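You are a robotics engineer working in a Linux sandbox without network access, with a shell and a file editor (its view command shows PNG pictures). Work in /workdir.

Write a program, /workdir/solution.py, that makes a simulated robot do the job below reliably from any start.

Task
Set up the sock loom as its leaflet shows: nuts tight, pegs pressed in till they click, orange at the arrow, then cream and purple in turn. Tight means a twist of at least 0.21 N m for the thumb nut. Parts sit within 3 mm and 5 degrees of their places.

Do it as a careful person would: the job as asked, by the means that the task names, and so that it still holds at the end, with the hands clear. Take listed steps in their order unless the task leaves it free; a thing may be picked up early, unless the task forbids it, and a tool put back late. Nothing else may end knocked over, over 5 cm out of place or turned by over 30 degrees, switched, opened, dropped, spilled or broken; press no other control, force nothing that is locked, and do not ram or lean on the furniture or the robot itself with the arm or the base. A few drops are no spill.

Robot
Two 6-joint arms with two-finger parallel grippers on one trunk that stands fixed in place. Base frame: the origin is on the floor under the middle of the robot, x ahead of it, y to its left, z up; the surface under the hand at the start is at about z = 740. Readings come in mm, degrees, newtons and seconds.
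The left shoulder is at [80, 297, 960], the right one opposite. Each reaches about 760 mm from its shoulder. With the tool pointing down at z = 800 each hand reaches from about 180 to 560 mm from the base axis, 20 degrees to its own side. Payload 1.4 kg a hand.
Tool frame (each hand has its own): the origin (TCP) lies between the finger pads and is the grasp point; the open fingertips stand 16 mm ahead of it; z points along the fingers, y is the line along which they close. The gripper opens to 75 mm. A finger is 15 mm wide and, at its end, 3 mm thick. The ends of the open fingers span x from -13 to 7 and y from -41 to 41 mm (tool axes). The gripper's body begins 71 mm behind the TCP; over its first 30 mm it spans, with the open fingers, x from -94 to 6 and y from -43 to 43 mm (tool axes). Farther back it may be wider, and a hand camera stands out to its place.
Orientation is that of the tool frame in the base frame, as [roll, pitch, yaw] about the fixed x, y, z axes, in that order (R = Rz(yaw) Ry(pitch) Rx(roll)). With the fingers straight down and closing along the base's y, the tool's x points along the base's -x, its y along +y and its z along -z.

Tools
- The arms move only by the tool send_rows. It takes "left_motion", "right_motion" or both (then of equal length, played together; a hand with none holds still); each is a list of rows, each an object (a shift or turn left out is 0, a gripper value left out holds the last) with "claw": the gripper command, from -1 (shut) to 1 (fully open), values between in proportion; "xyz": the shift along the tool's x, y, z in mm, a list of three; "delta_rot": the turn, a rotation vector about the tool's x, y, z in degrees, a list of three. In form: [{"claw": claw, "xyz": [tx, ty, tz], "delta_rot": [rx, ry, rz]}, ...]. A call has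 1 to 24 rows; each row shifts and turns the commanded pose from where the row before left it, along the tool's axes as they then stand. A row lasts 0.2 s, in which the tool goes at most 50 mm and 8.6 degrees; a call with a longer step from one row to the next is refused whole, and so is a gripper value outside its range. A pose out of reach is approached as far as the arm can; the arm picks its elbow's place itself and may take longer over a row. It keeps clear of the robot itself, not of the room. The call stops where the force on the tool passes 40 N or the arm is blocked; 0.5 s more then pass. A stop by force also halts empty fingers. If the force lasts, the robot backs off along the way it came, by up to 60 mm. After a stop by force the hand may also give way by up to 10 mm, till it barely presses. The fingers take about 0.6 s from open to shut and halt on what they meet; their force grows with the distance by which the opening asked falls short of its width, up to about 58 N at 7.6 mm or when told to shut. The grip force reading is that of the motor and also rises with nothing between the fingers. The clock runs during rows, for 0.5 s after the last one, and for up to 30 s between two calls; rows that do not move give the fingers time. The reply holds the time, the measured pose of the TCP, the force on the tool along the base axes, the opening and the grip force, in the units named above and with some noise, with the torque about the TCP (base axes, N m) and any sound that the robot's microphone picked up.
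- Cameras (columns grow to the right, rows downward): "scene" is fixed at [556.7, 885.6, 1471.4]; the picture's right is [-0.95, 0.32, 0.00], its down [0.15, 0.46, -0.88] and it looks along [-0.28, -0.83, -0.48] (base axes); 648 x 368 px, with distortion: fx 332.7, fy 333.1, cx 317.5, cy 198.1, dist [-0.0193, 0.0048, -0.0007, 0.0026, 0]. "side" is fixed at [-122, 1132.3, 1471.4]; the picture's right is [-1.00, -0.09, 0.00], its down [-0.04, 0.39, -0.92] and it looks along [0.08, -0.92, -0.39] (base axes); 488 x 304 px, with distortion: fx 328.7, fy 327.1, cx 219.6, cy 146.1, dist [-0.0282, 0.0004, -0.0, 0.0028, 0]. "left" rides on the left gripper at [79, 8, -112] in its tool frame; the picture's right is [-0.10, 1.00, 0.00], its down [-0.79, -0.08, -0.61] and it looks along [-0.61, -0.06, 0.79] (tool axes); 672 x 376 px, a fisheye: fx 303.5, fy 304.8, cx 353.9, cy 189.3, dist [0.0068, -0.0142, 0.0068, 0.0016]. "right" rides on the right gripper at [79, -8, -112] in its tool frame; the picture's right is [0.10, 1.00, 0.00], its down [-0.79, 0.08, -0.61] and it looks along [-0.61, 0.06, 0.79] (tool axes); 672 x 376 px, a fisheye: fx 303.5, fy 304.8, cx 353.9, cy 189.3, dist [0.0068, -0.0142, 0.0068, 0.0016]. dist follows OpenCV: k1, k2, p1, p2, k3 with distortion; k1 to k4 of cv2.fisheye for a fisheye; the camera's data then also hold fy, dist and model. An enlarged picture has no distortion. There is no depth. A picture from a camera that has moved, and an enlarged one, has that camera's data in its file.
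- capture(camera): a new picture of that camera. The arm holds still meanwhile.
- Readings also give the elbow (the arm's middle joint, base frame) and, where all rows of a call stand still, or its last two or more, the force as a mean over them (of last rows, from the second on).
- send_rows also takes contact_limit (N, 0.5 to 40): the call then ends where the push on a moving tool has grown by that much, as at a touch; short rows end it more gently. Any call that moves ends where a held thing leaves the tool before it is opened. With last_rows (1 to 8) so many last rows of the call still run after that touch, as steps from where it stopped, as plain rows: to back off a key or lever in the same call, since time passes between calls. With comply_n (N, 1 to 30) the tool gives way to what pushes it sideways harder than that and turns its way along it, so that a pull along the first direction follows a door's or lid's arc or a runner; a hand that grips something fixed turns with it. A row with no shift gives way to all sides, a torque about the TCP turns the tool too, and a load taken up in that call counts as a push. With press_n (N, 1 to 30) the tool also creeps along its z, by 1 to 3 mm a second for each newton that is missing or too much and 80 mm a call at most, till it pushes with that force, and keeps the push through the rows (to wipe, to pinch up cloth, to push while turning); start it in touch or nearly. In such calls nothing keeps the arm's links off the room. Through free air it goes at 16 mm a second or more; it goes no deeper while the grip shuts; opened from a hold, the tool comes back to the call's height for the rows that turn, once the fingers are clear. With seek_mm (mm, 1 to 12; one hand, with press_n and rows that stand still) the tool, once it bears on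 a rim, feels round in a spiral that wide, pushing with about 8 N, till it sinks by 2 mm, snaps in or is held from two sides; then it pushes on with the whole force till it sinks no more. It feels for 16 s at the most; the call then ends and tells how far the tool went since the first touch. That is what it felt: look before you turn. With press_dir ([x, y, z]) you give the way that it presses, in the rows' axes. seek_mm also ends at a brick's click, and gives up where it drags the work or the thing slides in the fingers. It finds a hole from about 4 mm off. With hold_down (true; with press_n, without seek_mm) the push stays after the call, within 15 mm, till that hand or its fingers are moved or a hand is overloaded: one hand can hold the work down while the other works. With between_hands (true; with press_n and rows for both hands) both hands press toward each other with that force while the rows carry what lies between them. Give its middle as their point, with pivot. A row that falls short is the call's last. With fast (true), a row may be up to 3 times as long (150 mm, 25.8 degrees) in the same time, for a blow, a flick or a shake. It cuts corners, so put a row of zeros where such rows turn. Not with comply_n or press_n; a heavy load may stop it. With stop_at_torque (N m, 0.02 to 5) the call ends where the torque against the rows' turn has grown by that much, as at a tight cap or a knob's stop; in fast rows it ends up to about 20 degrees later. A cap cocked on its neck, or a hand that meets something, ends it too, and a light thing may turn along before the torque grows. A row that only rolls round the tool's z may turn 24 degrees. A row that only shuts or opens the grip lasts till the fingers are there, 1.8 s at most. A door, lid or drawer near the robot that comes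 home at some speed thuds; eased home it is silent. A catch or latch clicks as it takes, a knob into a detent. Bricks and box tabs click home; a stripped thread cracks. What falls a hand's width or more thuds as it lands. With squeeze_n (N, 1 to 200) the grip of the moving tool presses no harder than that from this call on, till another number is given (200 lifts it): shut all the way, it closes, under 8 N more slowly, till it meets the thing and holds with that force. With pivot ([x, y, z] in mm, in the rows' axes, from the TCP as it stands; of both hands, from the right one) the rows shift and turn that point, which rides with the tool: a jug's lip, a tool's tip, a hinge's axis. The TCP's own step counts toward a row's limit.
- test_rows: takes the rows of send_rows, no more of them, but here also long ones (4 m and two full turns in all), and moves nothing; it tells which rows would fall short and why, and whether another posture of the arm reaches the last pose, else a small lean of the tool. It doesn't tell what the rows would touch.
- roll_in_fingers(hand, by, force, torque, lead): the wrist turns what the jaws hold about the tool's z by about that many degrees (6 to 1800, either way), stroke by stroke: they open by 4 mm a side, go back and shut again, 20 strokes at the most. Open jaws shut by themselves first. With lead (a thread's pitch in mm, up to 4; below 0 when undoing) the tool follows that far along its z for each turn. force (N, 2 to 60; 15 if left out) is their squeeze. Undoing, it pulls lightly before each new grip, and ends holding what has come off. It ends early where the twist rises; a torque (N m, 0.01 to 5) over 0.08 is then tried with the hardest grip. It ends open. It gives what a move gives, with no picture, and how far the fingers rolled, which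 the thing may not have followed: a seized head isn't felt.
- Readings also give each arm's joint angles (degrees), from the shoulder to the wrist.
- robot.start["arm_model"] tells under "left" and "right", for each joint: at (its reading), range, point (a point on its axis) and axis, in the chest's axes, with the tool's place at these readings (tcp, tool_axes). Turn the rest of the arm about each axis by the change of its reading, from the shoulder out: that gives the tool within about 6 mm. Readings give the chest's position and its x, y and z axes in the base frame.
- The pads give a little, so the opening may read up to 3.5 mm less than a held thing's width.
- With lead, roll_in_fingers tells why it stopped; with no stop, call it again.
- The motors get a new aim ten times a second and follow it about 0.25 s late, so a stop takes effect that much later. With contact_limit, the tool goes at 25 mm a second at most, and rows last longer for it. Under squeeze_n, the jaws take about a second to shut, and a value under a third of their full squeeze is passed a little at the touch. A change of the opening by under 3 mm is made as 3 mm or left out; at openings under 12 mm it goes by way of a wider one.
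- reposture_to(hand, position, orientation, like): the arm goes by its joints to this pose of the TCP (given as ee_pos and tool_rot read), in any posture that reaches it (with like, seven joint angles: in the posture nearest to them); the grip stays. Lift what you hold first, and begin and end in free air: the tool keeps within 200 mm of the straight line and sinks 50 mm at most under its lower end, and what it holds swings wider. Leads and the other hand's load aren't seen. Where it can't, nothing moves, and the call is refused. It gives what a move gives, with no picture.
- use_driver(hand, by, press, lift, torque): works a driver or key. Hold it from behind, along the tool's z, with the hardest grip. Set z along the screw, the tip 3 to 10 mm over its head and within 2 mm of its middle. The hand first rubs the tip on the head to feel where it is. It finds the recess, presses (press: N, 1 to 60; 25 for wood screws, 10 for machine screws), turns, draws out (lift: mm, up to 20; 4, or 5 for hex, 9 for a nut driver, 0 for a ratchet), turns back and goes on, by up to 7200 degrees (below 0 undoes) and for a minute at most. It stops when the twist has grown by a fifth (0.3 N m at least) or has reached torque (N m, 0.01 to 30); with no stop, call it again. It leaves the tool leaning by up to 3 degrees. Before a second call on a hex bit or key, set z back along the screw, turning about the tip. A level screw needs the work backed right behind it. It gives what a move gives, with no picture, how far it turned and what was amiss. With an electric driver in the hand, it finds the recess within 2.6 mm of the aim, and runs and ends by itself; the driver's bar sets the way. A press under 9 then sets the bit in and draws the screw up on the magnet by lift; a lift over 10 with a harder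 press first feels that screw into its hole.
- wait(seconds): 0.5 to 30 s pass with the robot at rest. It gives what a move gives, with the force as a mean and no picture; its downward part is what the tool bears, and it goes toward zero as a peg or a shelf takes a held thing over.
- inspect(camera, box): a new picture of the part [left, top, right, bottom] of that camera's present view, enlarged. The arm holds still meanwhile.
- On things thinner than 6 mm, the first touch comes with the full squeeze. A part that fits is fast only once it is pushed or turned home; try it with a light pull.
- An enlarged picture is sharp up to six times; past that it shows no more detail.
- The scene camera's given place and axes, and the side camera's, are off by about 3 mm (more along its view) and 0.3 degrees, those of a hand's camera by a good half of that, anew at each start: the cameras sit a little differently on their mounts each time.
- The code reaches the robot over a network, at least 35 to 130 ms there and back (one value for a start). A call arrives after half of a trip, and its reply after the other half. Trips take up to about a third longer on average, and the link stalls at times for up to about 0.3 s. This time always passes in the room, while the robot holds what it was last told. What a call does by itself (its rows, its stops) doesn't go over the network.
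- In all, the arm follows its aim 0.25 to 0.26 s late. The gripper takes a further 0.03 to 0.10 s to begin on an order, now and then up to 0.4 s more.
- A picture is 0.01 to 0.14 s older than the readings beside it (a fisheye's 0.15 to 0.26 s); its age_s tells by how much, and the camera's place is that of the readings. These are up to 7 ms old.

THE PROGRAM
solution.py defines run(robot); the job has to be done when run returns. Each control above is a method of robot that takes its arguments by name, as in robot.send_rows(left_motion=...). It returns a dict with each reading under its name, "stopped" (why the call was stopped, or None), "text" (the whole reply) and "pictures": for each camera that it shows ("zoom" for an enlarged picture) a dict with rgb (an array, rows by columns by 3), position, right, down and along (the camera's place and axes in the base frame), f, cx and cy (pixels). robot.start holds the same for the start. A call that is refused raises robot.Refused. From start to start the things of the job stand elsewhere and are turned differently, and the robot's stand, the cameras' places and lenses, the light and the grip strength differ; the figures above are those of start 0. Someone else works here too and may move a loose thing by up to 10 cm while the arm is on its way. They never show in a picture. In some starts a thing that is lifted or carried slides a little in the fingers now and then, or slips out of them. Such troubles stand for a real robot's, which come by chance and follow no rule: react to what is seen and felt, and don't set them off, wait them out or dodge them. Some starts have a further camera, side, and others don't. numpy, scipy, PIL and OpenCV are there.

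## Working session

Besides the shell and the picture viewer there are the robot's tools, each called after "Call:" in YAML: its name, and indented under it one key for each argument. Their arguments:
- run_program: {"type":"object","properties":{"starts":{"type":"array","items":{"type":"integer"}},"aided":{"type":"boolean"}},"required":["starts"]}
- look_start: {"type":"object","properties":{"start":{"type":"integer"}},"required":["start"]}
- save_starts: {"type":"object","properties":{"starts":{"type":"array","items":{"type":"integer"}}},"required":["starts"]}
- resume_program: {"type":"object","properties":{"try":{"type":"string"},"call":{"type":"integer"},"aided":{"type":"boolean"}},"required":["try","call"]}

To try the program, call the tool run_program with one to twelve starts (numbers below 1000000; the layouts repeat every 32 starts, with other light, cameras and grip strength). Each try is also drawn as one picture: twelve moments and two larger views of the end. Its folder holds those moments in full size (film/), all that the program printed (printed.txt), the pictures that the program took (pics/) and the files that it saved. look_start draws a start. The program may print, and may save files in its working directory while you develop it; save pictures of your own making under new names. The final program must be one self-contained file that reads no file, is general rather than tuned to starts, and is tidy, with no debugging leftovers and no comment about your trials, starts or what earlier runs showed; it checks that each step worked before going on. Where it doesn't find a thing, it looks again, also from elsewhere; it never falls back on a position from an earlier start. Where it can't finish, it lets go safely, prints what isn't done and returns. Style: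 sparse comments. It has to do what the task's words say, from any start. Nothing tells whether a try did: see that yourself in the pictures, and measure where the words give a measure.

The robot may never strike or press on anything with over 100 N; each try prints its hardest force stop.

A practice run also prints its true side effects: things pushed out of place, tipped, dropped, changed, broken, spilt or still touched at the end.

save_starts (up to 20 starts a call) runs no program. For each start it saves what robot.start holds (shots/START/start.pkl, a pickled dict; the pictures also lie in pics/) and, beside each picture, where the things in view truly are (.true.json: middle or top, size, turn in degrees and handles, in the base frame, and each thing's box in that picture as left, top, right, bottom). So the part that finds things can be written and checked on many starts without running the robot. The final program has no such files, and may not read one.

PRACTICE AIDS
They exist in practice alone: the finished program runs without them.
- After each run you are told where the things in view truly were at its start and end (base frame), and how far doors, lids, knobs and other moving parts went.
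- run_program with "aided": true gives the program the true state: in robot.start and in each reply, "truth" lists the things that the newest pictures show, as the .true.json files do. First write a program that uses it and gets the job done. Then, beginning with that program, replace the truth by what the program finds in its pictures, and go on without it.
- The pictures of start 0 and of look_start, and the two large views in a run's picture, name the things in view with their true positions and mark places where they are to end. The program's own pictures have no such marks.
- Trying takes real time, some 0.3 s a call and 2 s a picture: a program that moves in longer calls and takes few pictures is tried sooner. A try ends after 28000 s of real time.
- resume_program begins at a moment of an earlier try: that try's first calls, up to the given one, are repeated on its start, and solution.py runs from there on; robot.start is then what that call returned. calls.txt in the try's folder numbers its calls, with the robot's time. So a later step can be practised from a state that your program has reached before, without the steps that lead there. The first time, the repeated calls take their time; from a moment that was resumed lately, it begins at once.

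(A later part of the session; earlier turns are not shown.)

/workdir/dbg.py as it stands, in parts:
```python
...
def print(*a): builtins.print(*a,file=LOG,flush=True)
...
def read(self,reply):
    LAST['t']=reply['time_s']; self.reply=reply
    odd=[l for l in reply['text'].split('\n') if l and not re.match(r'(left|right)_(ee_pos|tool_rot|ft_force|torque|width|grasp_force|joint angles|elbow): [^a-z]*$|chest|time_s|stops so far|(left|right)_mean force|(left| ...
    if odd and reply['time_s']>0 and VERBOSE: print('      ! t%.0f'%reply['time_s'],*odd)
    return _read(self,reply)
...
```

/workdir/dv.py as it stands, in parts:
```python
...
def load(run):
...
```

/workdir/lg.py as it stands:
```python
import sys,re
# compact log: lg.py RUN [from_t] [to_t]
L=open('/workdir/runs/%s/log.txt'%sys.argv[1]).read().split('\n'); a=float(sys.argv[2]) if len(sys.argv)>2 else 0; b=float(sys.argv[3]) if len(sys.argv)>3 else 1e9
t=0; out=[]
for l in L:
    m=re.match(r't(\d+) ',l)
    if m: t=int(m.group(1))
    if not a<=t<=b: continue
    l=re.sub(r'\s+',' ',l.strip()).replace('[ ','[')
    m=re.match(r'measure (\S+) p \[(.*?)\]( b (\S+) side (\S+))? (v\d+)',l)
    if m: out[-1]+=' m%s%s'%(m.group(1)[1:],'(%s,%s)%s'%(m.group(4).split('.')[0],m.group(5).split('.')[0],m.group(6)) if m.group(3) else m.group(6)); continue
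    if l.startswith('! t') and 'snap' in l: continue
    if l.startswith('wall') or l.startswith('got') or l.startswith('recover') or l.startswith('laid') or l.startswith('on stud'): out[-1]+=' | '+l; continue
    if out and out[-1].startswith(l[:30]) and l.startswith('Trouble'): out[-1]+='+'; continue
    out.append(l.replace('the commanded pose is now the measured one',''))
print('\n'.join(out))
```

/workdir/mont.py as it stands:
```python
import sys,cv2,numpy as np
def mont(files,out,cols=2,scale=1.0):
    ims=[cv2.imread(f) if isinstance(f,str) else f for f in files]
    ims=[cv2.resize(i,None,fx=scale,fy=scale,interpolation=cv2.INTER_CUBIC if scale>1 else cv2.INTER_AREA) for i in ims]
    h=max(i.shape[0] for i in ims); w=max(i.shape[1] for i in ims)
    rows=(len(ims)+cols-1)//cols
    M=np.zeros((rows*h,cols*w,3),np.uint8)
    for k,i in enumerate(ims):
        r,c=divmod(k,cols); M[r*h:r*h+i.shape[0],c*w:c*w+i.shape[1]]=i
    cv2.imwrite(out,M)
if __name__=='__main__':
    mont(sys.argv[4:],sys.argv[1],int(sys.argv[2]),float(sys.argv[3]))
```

```bash
cd /workdir && for r in 0 3 5 6 8 10 12 9; do echo == $r; grep -E "PICK|CARRY|got|measure|on stud|Trouble" runs/026_start$r/log.txt | awk '/PICK|CARRY/{if(($0~/brown|brass/)){on=1;n++;printf "\n%s %s %s: ",$3,$4,$0~/lean/?substr($0,index($0,"lean"),8):""}else{on=0}} on&&n<7&&/got/{printf "%s ",substr($0,index($0,"["))} on&&n<7&&/measure/{s=substr($0,index($0,"["));sub(/ v.*/,"",s);printf "%s ",s} on&&n<7&&/on stud/{printf "OK"} on&&n<7&&/Trouble/{printf "FAIL"}' | sed 's/  */ /g;s/\[ /[/g' | head -6 | cut -c1-200; echo; done
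```

```text
== 0

right brown lean 8 s: [-7.4 -0.6 7.3] replanned yaw 90 lean 9 side 0 [-7.9 0.1 7.6] [-8. 0.1 7.5] OK
left brown lean 10 : [-7.7 0.4 7.4] replanned yaw -103 lean 10 side -0 [-8. 0.1 7.3] [-8.1 -0. 7.3] OK
left brass lean 25 : [-1. -0. 5.7] [-2.2 -0. 5.1] [-2.2 -0. 5.2] OK
right brass lean 10 : [-0.8 0.6 5.1] [-0.3 0.2 4.8] [-0.3 0.2 4.9] OK

== 3

right brown lean 16 : [-14.5 -0.1 11. ] [-14.4 0.1 10.5] [-14.2 0.1 10.7] [-14.2 0.1 10.7] [-14.3 0.1 10.4] [-14.2 0.1 10.3] OKFAILFAILFAILFAILFAILFAILFAILFAILFAIL
right brown lean 43 : [-12.3 -0.7 22.7] [-14.1 -0.3 21.9] [-14.1 -0.3 21.8] OK
right brass lean 20 : [-0.5 -0.5 7.2] [-0.6 0. 7.1] [-0.6 0. 7.1] OK
right brass lean 35 : [-3. 0.1 5.7] [-2.2 -0.5 6.2] [-1.8 -0.1 5. ] [-1.8 0. 5. ] [-1.8 0.3 5. ] [-2.1 -0. 5. ] OK

== 5

right brown lean 21 : [-7.4 -0.3 8.6] [-7.7 0.1 8.9] [-7.6 0.1 9. ] OK
left brown lean 35 : [-6.9 0.7 12. ] [-7.9 -0.1 12.2] [-7.9 -0.1 12.2] [-8. 0.1 12.2] [-8.1 0.1 12.1] [-8.1 0.1 12.1] FAIL
left brown lean 35 : [-6.5 0.4 12. ] [-6.9 -0.1 11.8] [-6.8 -0. 11.9] [-6.9 0. 11.8] [-7. 0. 11.8] [-6.9 0. 11.8] OK
left brass lean 25 : [-0.8 0.8 4.7] [-1.7 0.1 4.5] [-1.7 0. 4.5] OK
right brass lean 20 : [-0.8 1.2 4.5] [-1.7 0.3 3.7] [-1.7 0.2 3.7] OK

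== 6

right brown lean 14 : [2.3 0.1 6.3] [0.9 0.3 6.6] [0.9 0.3 6.6] OK
left brown lean -29: [3.7 -0.4 10. ] [2.7 0.2 9.1] [2.7 0. 9. ] FAIL
left brown lean 9 s: [-6.9 0.7 7. ] [-6.7 0. 6.9] [-6.6 0.1 6.9] OK
left brass lean 10 : [-1.8 0.1 4.8] [-2.2 0.1 4.3] [-2.2 0. 4.3] [-2.2 0.1 4.3] OK
right brass lean -10: [-0.5 -0.9 5.6] [-1.3 0.2 5.3] [-1.3 0.3 5.3] OK

== 8

right brown lean 4 s: [-14.7 -0.3 6.7] [-17.5 0.6 9.4] [-15.3 -0.2 11.1] [-14.1 0.1 7.2] OK
left brown lean 22 : [1.3 0.4 6.2] [0.1 -0. 7.6] [0.2 0.1 7.6] [0. -0. 7.4] [-0.3 0.1 7.2] [-0.5 0.2 7. ] FAIL
left brown lean 35 : [-6.6 0.1 11.6] [-7. -0.2 12.2] [-6.9 -0.1 12.3] [-7. -0.1 12.2] [-7.1 -0.1 12.1] OK
left brass lean 25 : [-1.7 0.7 6.7] [-3.5 0.1 6.2] [-3.5 0.2 6.3] OK
right brass lean 20 : FAIL

== 10

right brown lean 15 : [-15.2 0.2 10.2] [-13.7 0.2 9.8] [-13.7 0.1 10. ] OK
right brown lean 42 : [-7.9 -0.9 15. ] 
left brown lean 25 : [-7.8 -0.9 10.5] [-6.3 0. 9.4] [-6.2 0.1 9.5] OK
left brass lean 35 : [-1.4 -0.5 6.6] [-1.6 0.1 6.1] [-1.5 0.1 5.3] [-0.9 0.4 5.7] [-1.2 0.2 4.8] [-0.6 0.5 5.3] [-1.1 0.1 4.5] [-0.3 0.3 5. ] [-0.2 0.2 4.8] [-0.2 0.1 4.8] [-0. 0.3 4.5] OKFAILFAIL
right brass lean 5 s: [-0.9 0.4 4.4] replanned yaw -15 lean 5 side 0 [-1.1 0.2 4.1] [-1.1 0.2 4.1] [-1.2 0.2 4.1] OK

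== 12

right brown lean 5 s: [3.8 1.4 6.8] [3.9 0.2 6.6] [5.9 0.3 7.7] [6. 0.1 5. ] OK
right brown lean 11 : [-15.2 1.1 8.5] [-15.4 0.5 8.5] [-15.4 0.4 8.5] [-15.3 0.3 8.1] OK
right brass lean 10 : [-1.3 0.2 5.1] [-1.7 0.2 4.4] [-1.7 0.2 4.4] [-1.7 0.1 4.4] [-1.8 0.2 4.3] OK
right brass lean 10 : [-2.7 0. 5.3] [-2.5 0. 6.2] [-2.5 0.1 6.2] [-2.5 0.1 6.2] OK

== 9

left brown lean -23: [4.3 1. 10. ] [5.9 0. 10.2] [5.9 0. 10.2] FAILFAIL
left brown lean 35 : [-6.1 3.1 11.8] [-9.2 -0.5 11.6] [-9.2 -0.6 11.7] [-9.2 -0.7 11.7] [-9.2 -0.6 11.7] FAIL
left brown lean 40 : [-7.6 0.2 13.1] [-7. -0.1 12.4] [-6.9 -0.2 12.4] [-7. -0.2 12.3] FAIL
left brown lean 40 : [-6.9 -0.5 12.9] [-7.2 -0.2 12.8] [-7.1 -0.2 12.8] FAIL ! t486 stopped in row 4 (left hand): the held thing left the tool; the commanded pose is now the measured one Trouble: stop
left brown lean 44 : [-9.3 1.7 14.8] replanned yaw -70 lean 41 side 2 ! t594 stopped in row 6 (left hand): the held thing left the tool; the commanded pose is now the measured one Trouble: stopped in 
```

```bash
cd /workdir && python3 dv.py 026_start5 2 0.55 37t 39 && cp v/a.png v/b.png && python3 dv.py 026_start9 2 0.55 28 57 && python3 -c "
import cv2,numpy as np
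a=cv2.imread('/workdir/v/a.png');b=cv2.imread('/workdir/v/b.png');w=min(a.shape[1],b.shape[1]);cv2.imwrite('/workdir/v/a.png',np.vstack([b[:,:w],a[:,:w]]))"
```

```text
(no output)
```

View /workdir/v/a.png

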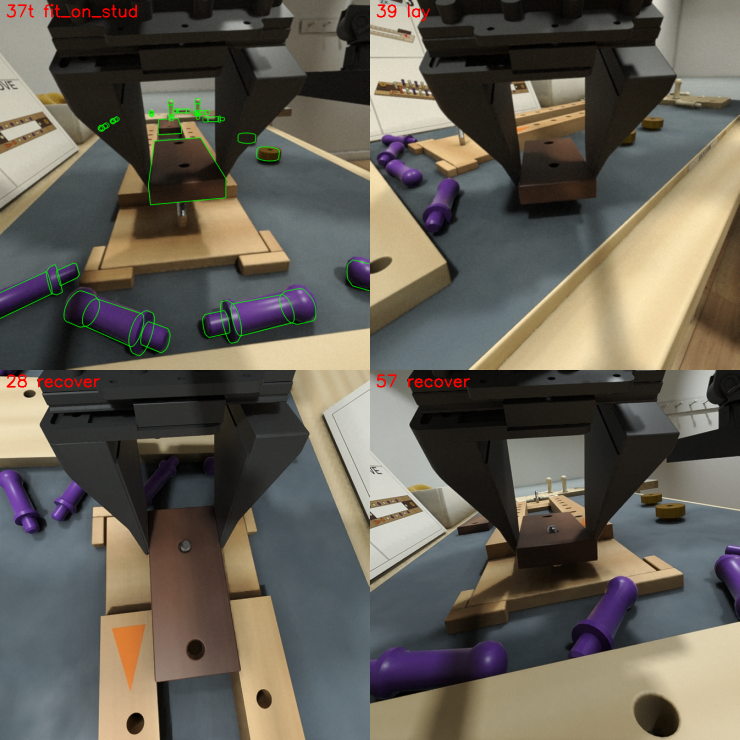

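```bash
cd /workdir && cat runs/02[456]_*/log.txt runs/02[45]_*/printed.txt 2>/dev/null | grep "! t" | sed -E 's/! t[0-9]+ //; s/[0-9]+(\.[0-9]+)?/N/g; s/(left|right)/H/g; s/^ *//' | sort | uniq -c | sort -rn | cut -c1-260 | head -14; python3 lg.py 026_start3 1330 1420 | cut -c1-220; python3 lg.py 026_start3 2150 2300 | cut -c1-220
```

```text
    440 stops so far: N, the hardest at N N
    105 heard: snap
     14 the H tool went since the first touch: [N, N, -N]
      7 H hand out of reach, approached as far as the arm can: row N (row N: the arm would meet the other arm; short by N mm and N degrees)
      6 the H tool went since the first touch: [N, -N, -N]
      6 stopped in row N (H hand): the held thing H the tool; the commanded pose is now the measured one
      5 the H tool went since the first touch: [N, N, -N] stopped in row N (H hand): it sank and bears again, or is held from two sides; the commanded pose is now the measured one
      4 the H tool went since the first touch: [N, N, N]
      4 the H tool went since the first touch: [N, -N, N]
      4 heard: snap stops so far: N, the hardest at N N
      3 H hand out of reach, approached as far as the arm can: row N (row N: the arm can't take that pose from this posture; short by N mm and N degrees)
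      2 the H tool went since the first touch: [-N, -N, -N] stopped in row N (H hand): it sank and bears again, or is held from two sides; the commanded pose is now the measured one
      2 stops so far: N, the hardest at N N stopped in row N (H hand): the force on the tool passed its limit at N N (the readings are from after the stop); the commanded pose is now the measured one
      2 heard: thud, thud
t1336 PICK right orange [-169.3 136.2 757.9] h96 e-1 s0.60 yaw 96 lean 31 side 0 open 27 tw 0 cost 8.2 head v101 | got w 13.6 p [1.3 -1.9 11.6] b -60.3 side 0.1
swipe to 20.0 from -60 | wall [-152.1 -284. 808.7] yaw 0 lean -10 side 0 gain 72 n 16
! t1367 stopped in row 9 (right hand): the held thing left the tool; 
Trouble: stopped in row 9 (right hand): the held thing left the tool;  | recover t1367 [-136.1 -147.7 817.6] w 0.0 v102
t1413 survey {'brown': 0, 'brass': 0, 'orange': 1, 'purple': 7, 'cream': 8, None: 0} v113
t1413 PICK right orange [-112.9 -65.5 757.8] h53 e-1 s0.56 yaw 53 lean 31 side 0 open 27 tw 0 cost 8.2 head v113 | got w 13.0 p [-1.4 -1.8 13.3] b -60.5 side 0.1
swipe to 20.0 from -61 | wall [-154.5 -284.1 810.8] yaw 0 lean -10 side 0 gain 73 n 16 m.97(15,1)v115 m.91(12,1)v117 m.83(16,1)v118
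enter [-32.8 90. ] yaw 24 q2 65 [0. 0.] seen [-1.5 -0.3 -0.6] miss m.91(13,1)v120 m.86(16,1)v121
enter [-33. 90.] yaw 24 q2 68 [0.4 0.2] seen [1. -0. -2.6] IN
press F 16 depth -10.3 SNAP ()
t2187 PICK right purple [-156. 187.7 757.9] h-52 e-1 s0.58 yaw 128 lean -6 side -0 open 27 tw 0 cost 9.2 head v175 | got w 13.3 p [-2.1 -2.9 10.8] b 84.2 side -0.5
swipe to 30.0 from 84 | wall [-144.4 321.5 803.4] yaw 90 lean 50 side 0 gain -54 n 12 m.99(25,0)v177 m.98(25,0)v179
! t2246 stopped in row 2 (right hand): the force on the tool passed its limit at 40 N (the readings are from after the stop); 
Trouble: stopped in row 2 (right hand): the force on the tool passed its limit at 40 N (the readings are from after the stop);  | recover t2246 [20.7 77.6 832.7] w 13.3 v180 | laid yaw -120 lean -20 side -0 [-112.8 -181.
t2273 PICK right purple [-105.6 -164.5 757.9] h62 e-1 s0.83 yaw -118 lean -11 side -0 open 27 tw 0 cost 9.1 head v182 | got w 13.3 p [-2.7 1.8 11.4] b 79.8 side -0.1
swipe to 30.0 from 80 | wall [-87.6 -327.9 807.1] yaw -90 lean 40 side 0 gain -50 n 11 m.98(24,-3)v184 m.96(24,-4)v186 m.89(24,-3)v187
enter [33. 90.] yaw 21 q2 62 [0. 0.] seen [0.1 -2.6 -1.7] miss m.96(25,-4)v189 m.81(22,-2)v190
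enter [33. 90.] yaw 21 q2 65 [-0. 1.3] seen [3.4 0.2 -4.5] miss m.92(22,-3)v192 m.84(23,-3)v193
enter [33. 90.] yaw 21 q2 56 [-0.9 0.7] seen [2.3 0.4 -4. ] IN
press F 12 depth -11.4 SNAP ()
```

```bash
cd /workdir && python3 lg.py 026_start3 | grep -n -E "STUCK|LOOSE|comes_free" | cut -c1-100 | head -24; echo; python3 lg.py 026_start8 | grep -E "Trouble|thud|STUCK|LOOSE|comes_free|survey" | cut -c1-150 | head -30
```

```text
69:press F 31 depth -1.7 STUCK ()
80:press F 31 depth -7.5 STUCK ()
82:press F 31 depth -8.7 STUCK ()
83:comes_free True v229 m.78(23,3)v231 m.82(26,2)v232 m.94(27,3)v234 m.41(27,3)v235
181:press F 16 depth -8.3 LOOSE ()
182:comes_free True v471 m.98(34,-9)v473 m.81(33,-8)v474
251:press F 16 depth -11.9 LOOSE ()
252:comes_free True v616 m.99(11,6)v618 m.89(11,6)v619
258:press F 31 depth -2.1 STUCK (0,)

t72 survey {'brown': 1, 'brass': 2, 'orange': 0, 'purple': 0, 'cream': 8, None: 8} v16
t120 survey {'brown': 2, 'brass': 2, 'orange': 1, 'purple': 7, 'cream': 8, None: 0} v24
Trouble: the bridge does not go onto the stud | recover t318 [-3. 177.9 800.3] w 42.5 v39
comes_free True v40 | laid yaw -80 lean 25 side 1 [-127.7 184. 810. ]
Trouble: the thumb nut is not where it was | recover t751 [-138.4 -16.8 803.7] w 48.4 v57
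press F 25 depth -6.2 STUCK ()
press F 16 depth -10.8 LOOSE ()
comes_free False v79
press F 16 depth -10.8 LOOSE ()
comes_free False v82
Trouble: the fingers do not get down | recover t1266 [-40.1 94.6 812.9] w 23.0 v84
press F 16 depth -15.0 LOOSE ()
comes_free False v90
press F 16 depth -5.8 STUCK ()
press F 16 depth -8.6 LOOSE ()
comes_free False v148
Trouble: the purple peg cannot be taken as planned | recover t1852 [-1.9 246. 806.7] w 47.6 v151
Trouble: the fingers do not get down | recover t1937 [-159.2 68.6 769. ] w 26.5 v158
Trouble: the fingers do not get down | recover t1969 [-169.2 67.4 767.8] w 26.5 v162
press F 31 depth -1.3 STUCK ()
Trouble: the purple peg is not where it was | recover t2060 [32.7 -90.7 853.4] w 48.0 v172
press F 31 depth -0.9 STUCK ()
Trouble: the purple peg is not where it was | recover t2206 [29.6 -88.2 852.5] w 47.6 v185
Trouble: the purple peg is not where it was | recover t2351 [4. 247.3 800.3] w 67.1 v201
t2530 survey {'brown': 0, 'brass': 0, 'orange': 0, 'purple': 0, 'cream': 8, None: 0} v221
t2577 survey {'brown': 0, 'brass': 0, 'orange': 0, 'purple': 0, 'cream': 8, None: 0} v231
t2614 survey {'brown': 0, 'brass': 0, 'orange': 0, 'purple': 0, 'cream': 8, None: 0} v239
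t2657 survey {'brown': 0, 'brass': 0, 'orange': 0, 'purple': 0, 'cream': 8, None: 0} v248
t2693 survey {'brown': 0, 'brass': 0, 'orange': 0, 'purple': 0, 'cream': 8, None: 0} v256
t2739 survey {'brown': 0, 'brass': 0, 'orange': 0, 'purple': 0, 'cream': 8, None: 0} v266
```

```bash
cd /workdir && python3 - <<'EOF'
from dv import *
np.set_printoptions(precision=1,suppress=True,linewidth=160)
V=load('026_start3')
for n in (177,178,179,180): d=V[n]; print(n,d['tag'],d['t'],d['tool'][0],'motor',d['motor'],'lead',d['cmd']-d['motor'],d['held'][2] if d['held'] else '')
EOF
grep -n -E "^[0-9]+ 22(3[5-9]|4[0-9])" runs/026_start3/calls.txt; python3 dv.py 026_start3 2 0.5 178t 180t; python3 lg.py 026_start3 | sed -n '66,92p' | cut -c1-200; python3 lg.py 026_start8 1100 1300 | cut -c1-200
```

```text
177 swipe 2240.1 [-145.4  324.6  825.5] motor [ 44.9  44.3  88.5   5.9  56.  -31.5] lead [ 0.3 -2.  -1.   0.6  0.8  0.6] [-2.1 -2.9 10.8]
178 fit_peg 2244.2 [ 24.6  79.8 839. ] motor [20.5 52.6 61.1 41.2 89.3  0.2] lead [ 0.1  1.5  0.  -1.2  0.8  0.7] [-2.8  0.1  9.3]
179 fit_peg 2244.2 [ 24.6  79.8 839. ] motor [20.5 52.6 61.1 41.2 89.3  0.2] lead [ 0.1  1.5  0.  -1.2  0.8  0.7] [-2.8  0.1  9.3]
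180 lay 2260.3 [-111.4 -167.7  812.3] motor [-24.4  30.7 111.8  36.5  70.4  96.5] lead [ 0.2  0.2  0.7 -0.8 -0.9  1.1] [-2.8  0.2  9.2]
1216:1216 2235.2 s send_rows
1217:1217 2236.8 s send_rows
1218:1218 2237.9 s send_rows
1219:1219 2240.1 s send_rows
1220:1220 2240.3 s inspect
1221:1221 2244.2 s send_rows
1222:1222 2244.3 s inspect
1223:1223 2244.5 s inspect
1224:1224 2246.1 s send_rows
1225:1225 2247.0 s reposture_to
1226:1226 2249.2 s send_rows
enter [-32.9 -59.8] yaw 6 q2 79 [0. 0.] seen [0.9 -0.1 -10.4] miss m.95(10,4)v199 m.73(7,4)v200
enter [-33. -60.] yaw 6 q2 79 [-0.9 -0. ] seen [1.1 0.1 -11.4] miss m.94(10,4)v202 m.82(9,5)v203
enter [-33. -60.] yaw 6 q2 78 [-1.4 -0.1] seen [-0.3 -0.1 -1.9] IN
press F 31 depth -1.7 STUCK ()
t2465 PICK right cream STAND [-33. -60. 790.] h-180 e90 s0.50 yaw 75 lean 10 side 0 open 23 tw 0 cost 0.1 head v204
Trouble: the cream peg is not where it was | recover t2470 [-33.3 -58.7 851.6] w 48.4 v205
t2495 PICK right cream STAND [25. -320. 779.] h-180 e90 s0.74 yaw -15 lean 30 side 0 open 23 tw 0 cost 3.5 head v210 | got w 13.3 p [0.2 0.4 6.9] b 30.4 side -0.3 m.99(29,0)v212 m.95(35,1)v213
enter [32.9 -0.1] yaw 12 q2 83 [0. 0.] seen [-11.2 -1.8 -9.4] miss m.98(35,1)v215
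swipe to 15.0 from 36 | wall [-69.8 -244.5 806.2] yaw 90 lean 5 side 0 gain -21 n 6 m.99(15,2)v217 m.99(15,2)v219 m.66(15,2)v220
enter [-33.2 -0.1] yaw 14 q2 83 [0. 0.] seen [0.3 0.1 -3.4] IN
press F 16 depth -9.6 SNAP ()
t2590 PICK right cream [11.4 -241. 757.5] h-9 e-0 s0.85 yaw -9 lean 25 side 0 open 20 tw 0 cost 8.2 head v221 | got w 13.3 p [0.9 0.1 12.1] b -64.5 side 0.4
swipe to 15.0 from -64 | wall [-151.3 -286. 808.9] yaw 0 lean -15 side 0 gain 71 n 16 m.96(9,-0)v223 m.95(9,-0)v225 m.81(8,-0)v226
enter [-33. -60.] yaw 6 q2 76 [0. 0.] seen [0.5 -0.2 -3.3] IN
press F 31 depth -7.5 STUCK ()
t2668 PICK right cream STAND [-33. -60. 790.] h-180 e90 s0.50 yaw 15 lean 10 side 0 open 23 tw 0 cost 0.2 head v227 | got w 13.3 p [0. 0.4 8.3] b 10.1 side 0.4
press F 31 depth -8.7 STUCK ()
comes_free True v229 m.78(23,3)v231 m.82(26,2)v232 m.94(27,3)v234 m.41(27,3)v235
enter [0. -119.] yaw -1 q2 94 [0. 0.] seen [-9.7 0.8 -14.2] miss m.94(26,3)v237 m.48(26,3)v238
enter [0. -119.] yaw -1 q2 93 [0.9 -0.4] seen [-9.1 -1.5 -12.8] miss m.94(26,4)v240 m.42(26,4)v241
enter [0. -119.] yaw -1 q2 92 [2.1 0.6] seen [-9.8 1.3 -14.7] miss m.95(25,4)v243 m.40(25,4)v244
enter [0. -119.] yaw -1 q2 92 [1.1 -0.1] seen [-10.3 0.3 -14.9] miss m.95(25,4)v246 m.38(25,4)v247
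enter [0. -119.] yaw -1 q2 92 [1.3 -1. ] seen [-11.1 -0. -15.6] miss m.94(25,5)v249 m.35(25,5)v250
enter [0. -119.] yaw -1 q2 92 [0.9 -1.3] seen [-11.2 -0.1 -16.2] miss m.95(25,5)v252 m.35(25,5)v253
enter [0. -119.] yaw -1 q2 91 [1.5 -0.1] seen [-11.4 0.3 -15.5] miss m.95(25,5)v255 m.41(25,5)v256
enter [0. -119.] yaw -1 q2 92 [2. 0.2] seen [-11.2 0.1 -14.6] miss m.94(25,6)v258 m.42(25,6)v259
enter [0. -119.] yaw -1 q2 92 [1.2 0.4] seen [-10.7 2.7 -13.9] miss m.95(24,6)v261 m.46(24,6)v262
t1186 PICK left orange STAND [-33. 90. 790.] h-180 e90 s0.50 yaw -30 lean 25 side 0 open 23 tw 0 cost 4.6 head v77 | got w 13.3 p [-0.7 -0.1 9.2] b 20.2 side -0.4
press F 16 depth -10.8 LOOSE ()
comes_free False v79
t1216 PICK left orange STAND [-33. 90. 790.] h-180 e90 s0.50 yaw -30 lean 25 side 0 open 23 tw 0 cost 4.5 head v80 | got w 13.3 p [-1.7 0.2 7. ] b 20.3 side -0.2
press F 16 depth -10.8 LOOSE ()
comes_free False v82
t1250 PICK left orange STAND [-33. 90. 790.] h-180 e90 s0.50 yaw -30 lean 25 side 0 open 23 tw 0 cost 4.5 head v83
Trouble: the fingers do not get down | recover t1266 [-40.1 94.6 812.9] w 23.0 v84
t1285 PICK left orange STAND [-31.7 89.2 786.3] h-35 e85 s0.75 yaw -75 lean 24 side 3 open 31 tw 0 cost 4.7 head v88 | got w 13.3 p [0.8 0.3 9.2] b 19.9 side 0.1
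press F 16 depth -15.0 LOOSE ()
comes_free False v90
```

View /workdir/v/a.png

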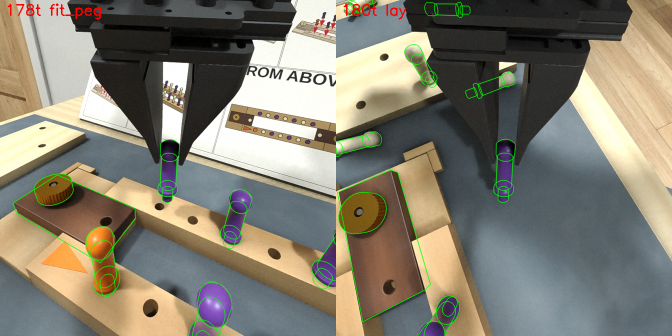

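```bash
cd /workdir && python3 - <<'EOF'
from dv import *
np.set_printoptions(precision=1,suppress=True,linewidth=160)
for run,ns in (('026_start3',(227,228,229,230,231,470,471,615,616)),('026_start8',(78,79,81,82))):
  V=load(run)
  for n in ns: d=V[n]; print(run,n,d['tag'],d['t'],d['tool'][0],d['holes'])
EOF
python3 dv.py 026_start3 4 0.42 227 228 229 230
```

```text
026_start3 227 take 2670.8 [-35.6 -64.5 852.4] 3
026_start3 228  2699.4 [-35.6 -63.3 815.9] 0
026_start3 229  2699.4 [-35.6 -63.3 815.9] 0
026_start3 230 fit_peg 2708.6 [ -12.7 -122.7  836.2] 0
026_start3 231 fit_peg 2708.6 [ -12.7 -122.7  836.2] -1
026_start3 470 fit_peg 4698.9 [ 24.9  54.7 816. ] 0
026_start3 471 fit_peg 4698.9 [ 24.9  54.7 816. ] 0
026_start3 615 fit_peg 6286.4 [-35.8 -62.  814.6] 0
026_start3 616 fit_peg 6286.4 [-35.8 -62.  814.6] 0
026_start8 78  1207.0 [-36.9  93.6 813.2] 10
026_start8 79  1207.0 [-36.9  93.6 813.2] 10
026_start8 81  1241.3 [-37.5  93.2 810.9] 8
026_start8 82  1241.3 [-37.5  93.2 810.9] 8
```

View /workdir/v/a.png

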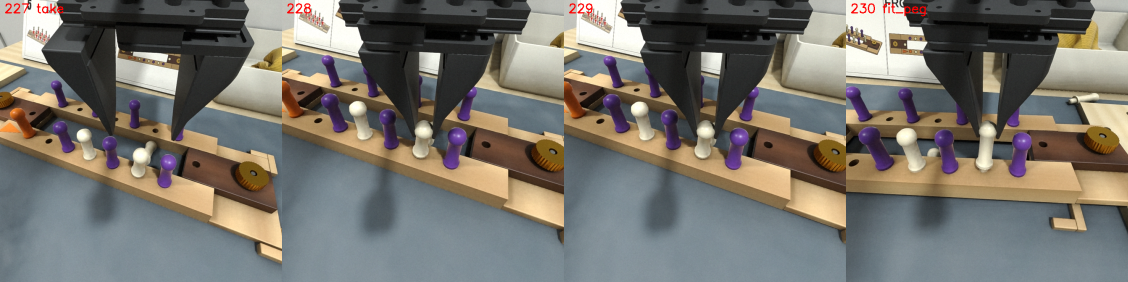

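```bash
cd /workdir
for r in 0 3 5 6 8 10 12; do echo -n "$r: "; grep "press F" runs/026_start$r/log.txt | awk '{printf "%s%s ",$3,($6=="SNAP"?"":"/"substr($6,1,1)$5)}'; echo; done; cat runs/026_start{0,5,6,8,10,12}/log.txt | grep -A6 "enter" | grep -E "enter|press F" | sed -E 's/.*seen \[(.*)\] (IN|miss)/\1 \2/; s/ +press F ([0-9]+) depth ([^ ]+) ([A-Z]+).*/-> \3 \2/' | tr '\n' ' ' | sed -E 's/ +/ /g; s/(miss|-> [A-Z]+ [^ ]+) /\1\n/g' | awk '{z=$3; k=($4=="miss"?"miss":$6); if (z>-2.6&&k!="miss" || k=="miss"&&z<-1.6 || k=="STUCK") print}' | sort -k3,3n | tr '\n' ';'
```

```text
0: 16 12 12 12 12 12 16 31/S-6.8 12 12 12 16/L-9.6 16 16 16 16 12 12 
3: 16 16 31 20 16 12 16 12 31/S-1.7 16 31/S-7.5 31/S-8.7 16/L-8.3 16/L-11.9 31/S-2.1 
5: 16 12 16 12 12 16 16 
6: 12 16 16 31/S-5.5 16/L-8.5 16/L-10.4 16/L-10.2 16/L-9.9 16/L-10.8 16 16 
8: 25/S-6.2 16/L-10.8 16/L-10.8 16/L-15.0 12 12 16 20 16/S-5.8 16/L-8.6 16 31/S-1.3 31/S-0.9 12 16 
10: 16 12 12 12 16 12 16 16 12 16 16/L-11.5 16 20 16 16 31/S-2.4 16/L-9.3 16 
12: 16 12 16 12 16 16 16 12 16/L-10.4 16 12 16 12 16/L-11.1 16 16 16/L-10.7 16/L-9.8 16/L-9.9 16/L-10.1 16/L-10.0 16/L-10.2 31/S-1.8 16 
-10.1 -1.8 -21.3 miss;-9. -1. -21.3 miss;-10.8 -2.1 -21.1 miss;-9. -2.7 -21. miss;-13.4 -1.7 -20.9 miss;-12.6 -3.1 -20.8 miss;-13.8 -1.4 -20.7 miss;-14.2 2.1 -20.7 miss;-8.8 -0.7 -20.7 miss;-13.9 0.8 -20.6 miss;-14.7 0.9 -20.6 miss;-15.3 1.1 -20.6 miss;-15.7 -1.9 -20.6 miss;-14.9 -0.4 -20.5 miss;-15.7 1.3 -20.5 miss;-12.8 -0.3 -20.4 miss;-14.6 -0.7 -20.4 miss;-14. 0.8 -20.2 miss;-15. 0.2 -20.1 miss;-16.2 -1.7 -20.1 miss;-14.3 -1.5 -20. miss;-16.1 1. -19.9 miss;-14.3 -1.1 -19.8 miss;-13.3 0.6 -19.5 miss;-15.1 -0.4 -19.5 miss;-16.2 1.6 -19.5 miss;-14.6 0.1 -19.4 miss;-16. 0.3 -19.4 miss;-14.1 0. -19.3 miss;-15.2 1.7 -19.3 miss;-15.9 2.2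 -19.3 miss;-14.6 -0.8 -18.9 miss;-13. 0.1 -18.8 miss;-13.2 -1.5 -18.8 miss;-14.9 1.4 -18.8 miss;-15.8 0.4 -18.8 miss;-14.3 0.4 -18.7 miss;-16.2 -1.6 -18.7 miss;-14.5 0.8 -18.6 miss;-14.3 0.7 -18.5 miss;-14.4 1.3 -18.4 miss;-13.2 -0.2 -18.2 miss;-14.4 -0.3 -18.2 miss;-14.7 -1.7 -18.2 miss;-13. 0.4 -18.1 miss;-14.8 -0.1 -18.1 miss;-13.2 -2.2 -18. miss;-14.5 -0.4 -18. miss;-14.5 0.2 -18. miss;-14.9 0.1 -17.9 miss;-11.4 -0. -17.7 miss;-12.6 -1.2 -17.5 miss;-13.9 0.4 -17.5 miss;-12.9 -1.8 -17.4 miss;-12. -2.4 -17.3 miss;-12.2 -1.3 -17.2 miss;-12.4 1.1 -17. miss;-13.1 -3.3 -16.8 miss;-13.8 -0.5 -16.8 miss;-14.8 0.8 -16.8 miss;-12.7 -0.1 -16.7 miss;-12.7 -3.3 -16.6 miss;-12.8 -0.9 -16.6 miss;-12.6 1.2 -16.3 miss;-14.3 -2. -16.3 miss;-11.6 -2.6 -16.2 miss;-12.2 0.3 -16.2 miss;-13.1 -0.9 -15.3 miss;-13.1 -0.8 -14.7 miss;-12.6 -0.4 -14.2 miss;1. 0.4 -11. miss;1.2 0.3 -11. miss;-15. -0.2 -10.4 miss;-0.1 0. -9.7 miss;-0. 0.4 -9.6 miss;-0.3 0.1 -9.5 miss;-15.2 2.3 -9.5 miss;3.3 0. -4. miss;-0.1 0.5 -3.7 miss;3.3 -0.6 -3.7 miss;3.4 -0.1 -3.7 miss;2.7 0.1 -3.6 IN -> STUCK -6.2;3.8 0.2 -3.5 miss;4. -0.3 -3. miss;2.4 -0.5 -2.8 IN -> STUCK -6.8;3.3 0.4 -2.8 miss;3. 1. -2.7 miss;3.4 -0.2 -2.7 miss;3.3 -0.4 -2.6 miss;1. 0.1 -2.5 IN -> SNAP -8.7;1.7 -0.1 -2.5 IN -> SNAP -10.6;3. 0.7 -2.5 IN -> SNAP -10.8;3.3 0. -2.5 miss;3.8 -1. -2.5 miss;3. -0.4 -2.4 IN -> STUCK -5.8;-1.4 -1.7 -2.2 IN -> STUCK -1.3;1.2 -0.3 -2.2 IN -> SNAP -9.9;0.6 0. -2.1 IN -> SNAP -9.1;-0.6 0.5 -1.9 IN -> STUCK -2.4;1.1 0.4 -1.9 IN 2.1 0. -4.2 IN -> SNAP -11.1;-1.9 -1.8 -1.7 IN -> STUCK -0.9;
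```

```bash
cd /workdir && for r in 0 5 6 8 10 12; do python3 lg.py 026_start$r | grep -E "^enter" | awk -v r=$r '{split($0,a,"seen \\[");split(a[2],b," ");z=b[3]+0; if(z<-12){k=$2" "$3" "$5" q2 "$7;c[k]++}}END{for(k in c)printf "%s:%s x%d; ",r,k,c[k];print ""}'; done | cut -c1-600; python3 lg.py 026_start10 | grep -B6 -A4 -m1 -E "seen \[-1[0-9]" | cut -c1-220;  python3 lg.py 026_start12 | grep -B6 -A4 -m1 -E "seen \[-1[0-9]" | cut -c1-220
```

```text
5:[33. 30.] 30 q2 70 x2; 5:[33. 30.] 30 q2 61 x4; 5:[33. 30.] 30 q2 71 x1; 5:[33. 30.] 30 q2 62 x2; 5:[33. 30.] 30 q2 44 x2; 5:[33. 30.] 30 q2 63 x2; 5:[33. 30.] 30 q2 45 x5; 5:[33. 30.] 30 q2 64 x5; 5:[33. 30.] 30 q2 55 x1; 5:[33. 30.] 30 q2 37 x1; 5:[33. 30.] 30 q2 46 x3; 5:[33. 30.] 30 q2 56 x1; 5:[33. 30.] 30 q2 47 x1; 5:[33. 30.] 30 q2 66 x7; 5:[33. 30.] 30 q2 57 x1; 5:[33. 30.] 30 q2 48 x1; 5:[33. 30.] 30 q2 67 x8; 5:[33. 30.] 30 q2 58 x1; 5:[33. 30.] 30 q2 68 x4; 5:[33. 30.] 30 q2 59 x11; 5:[33. 30.] 30 q2 69 x4; 5:[33. 30.] 30 q2 41 x1; 5:[33. 30.] 30 q2 60 x2; 
```

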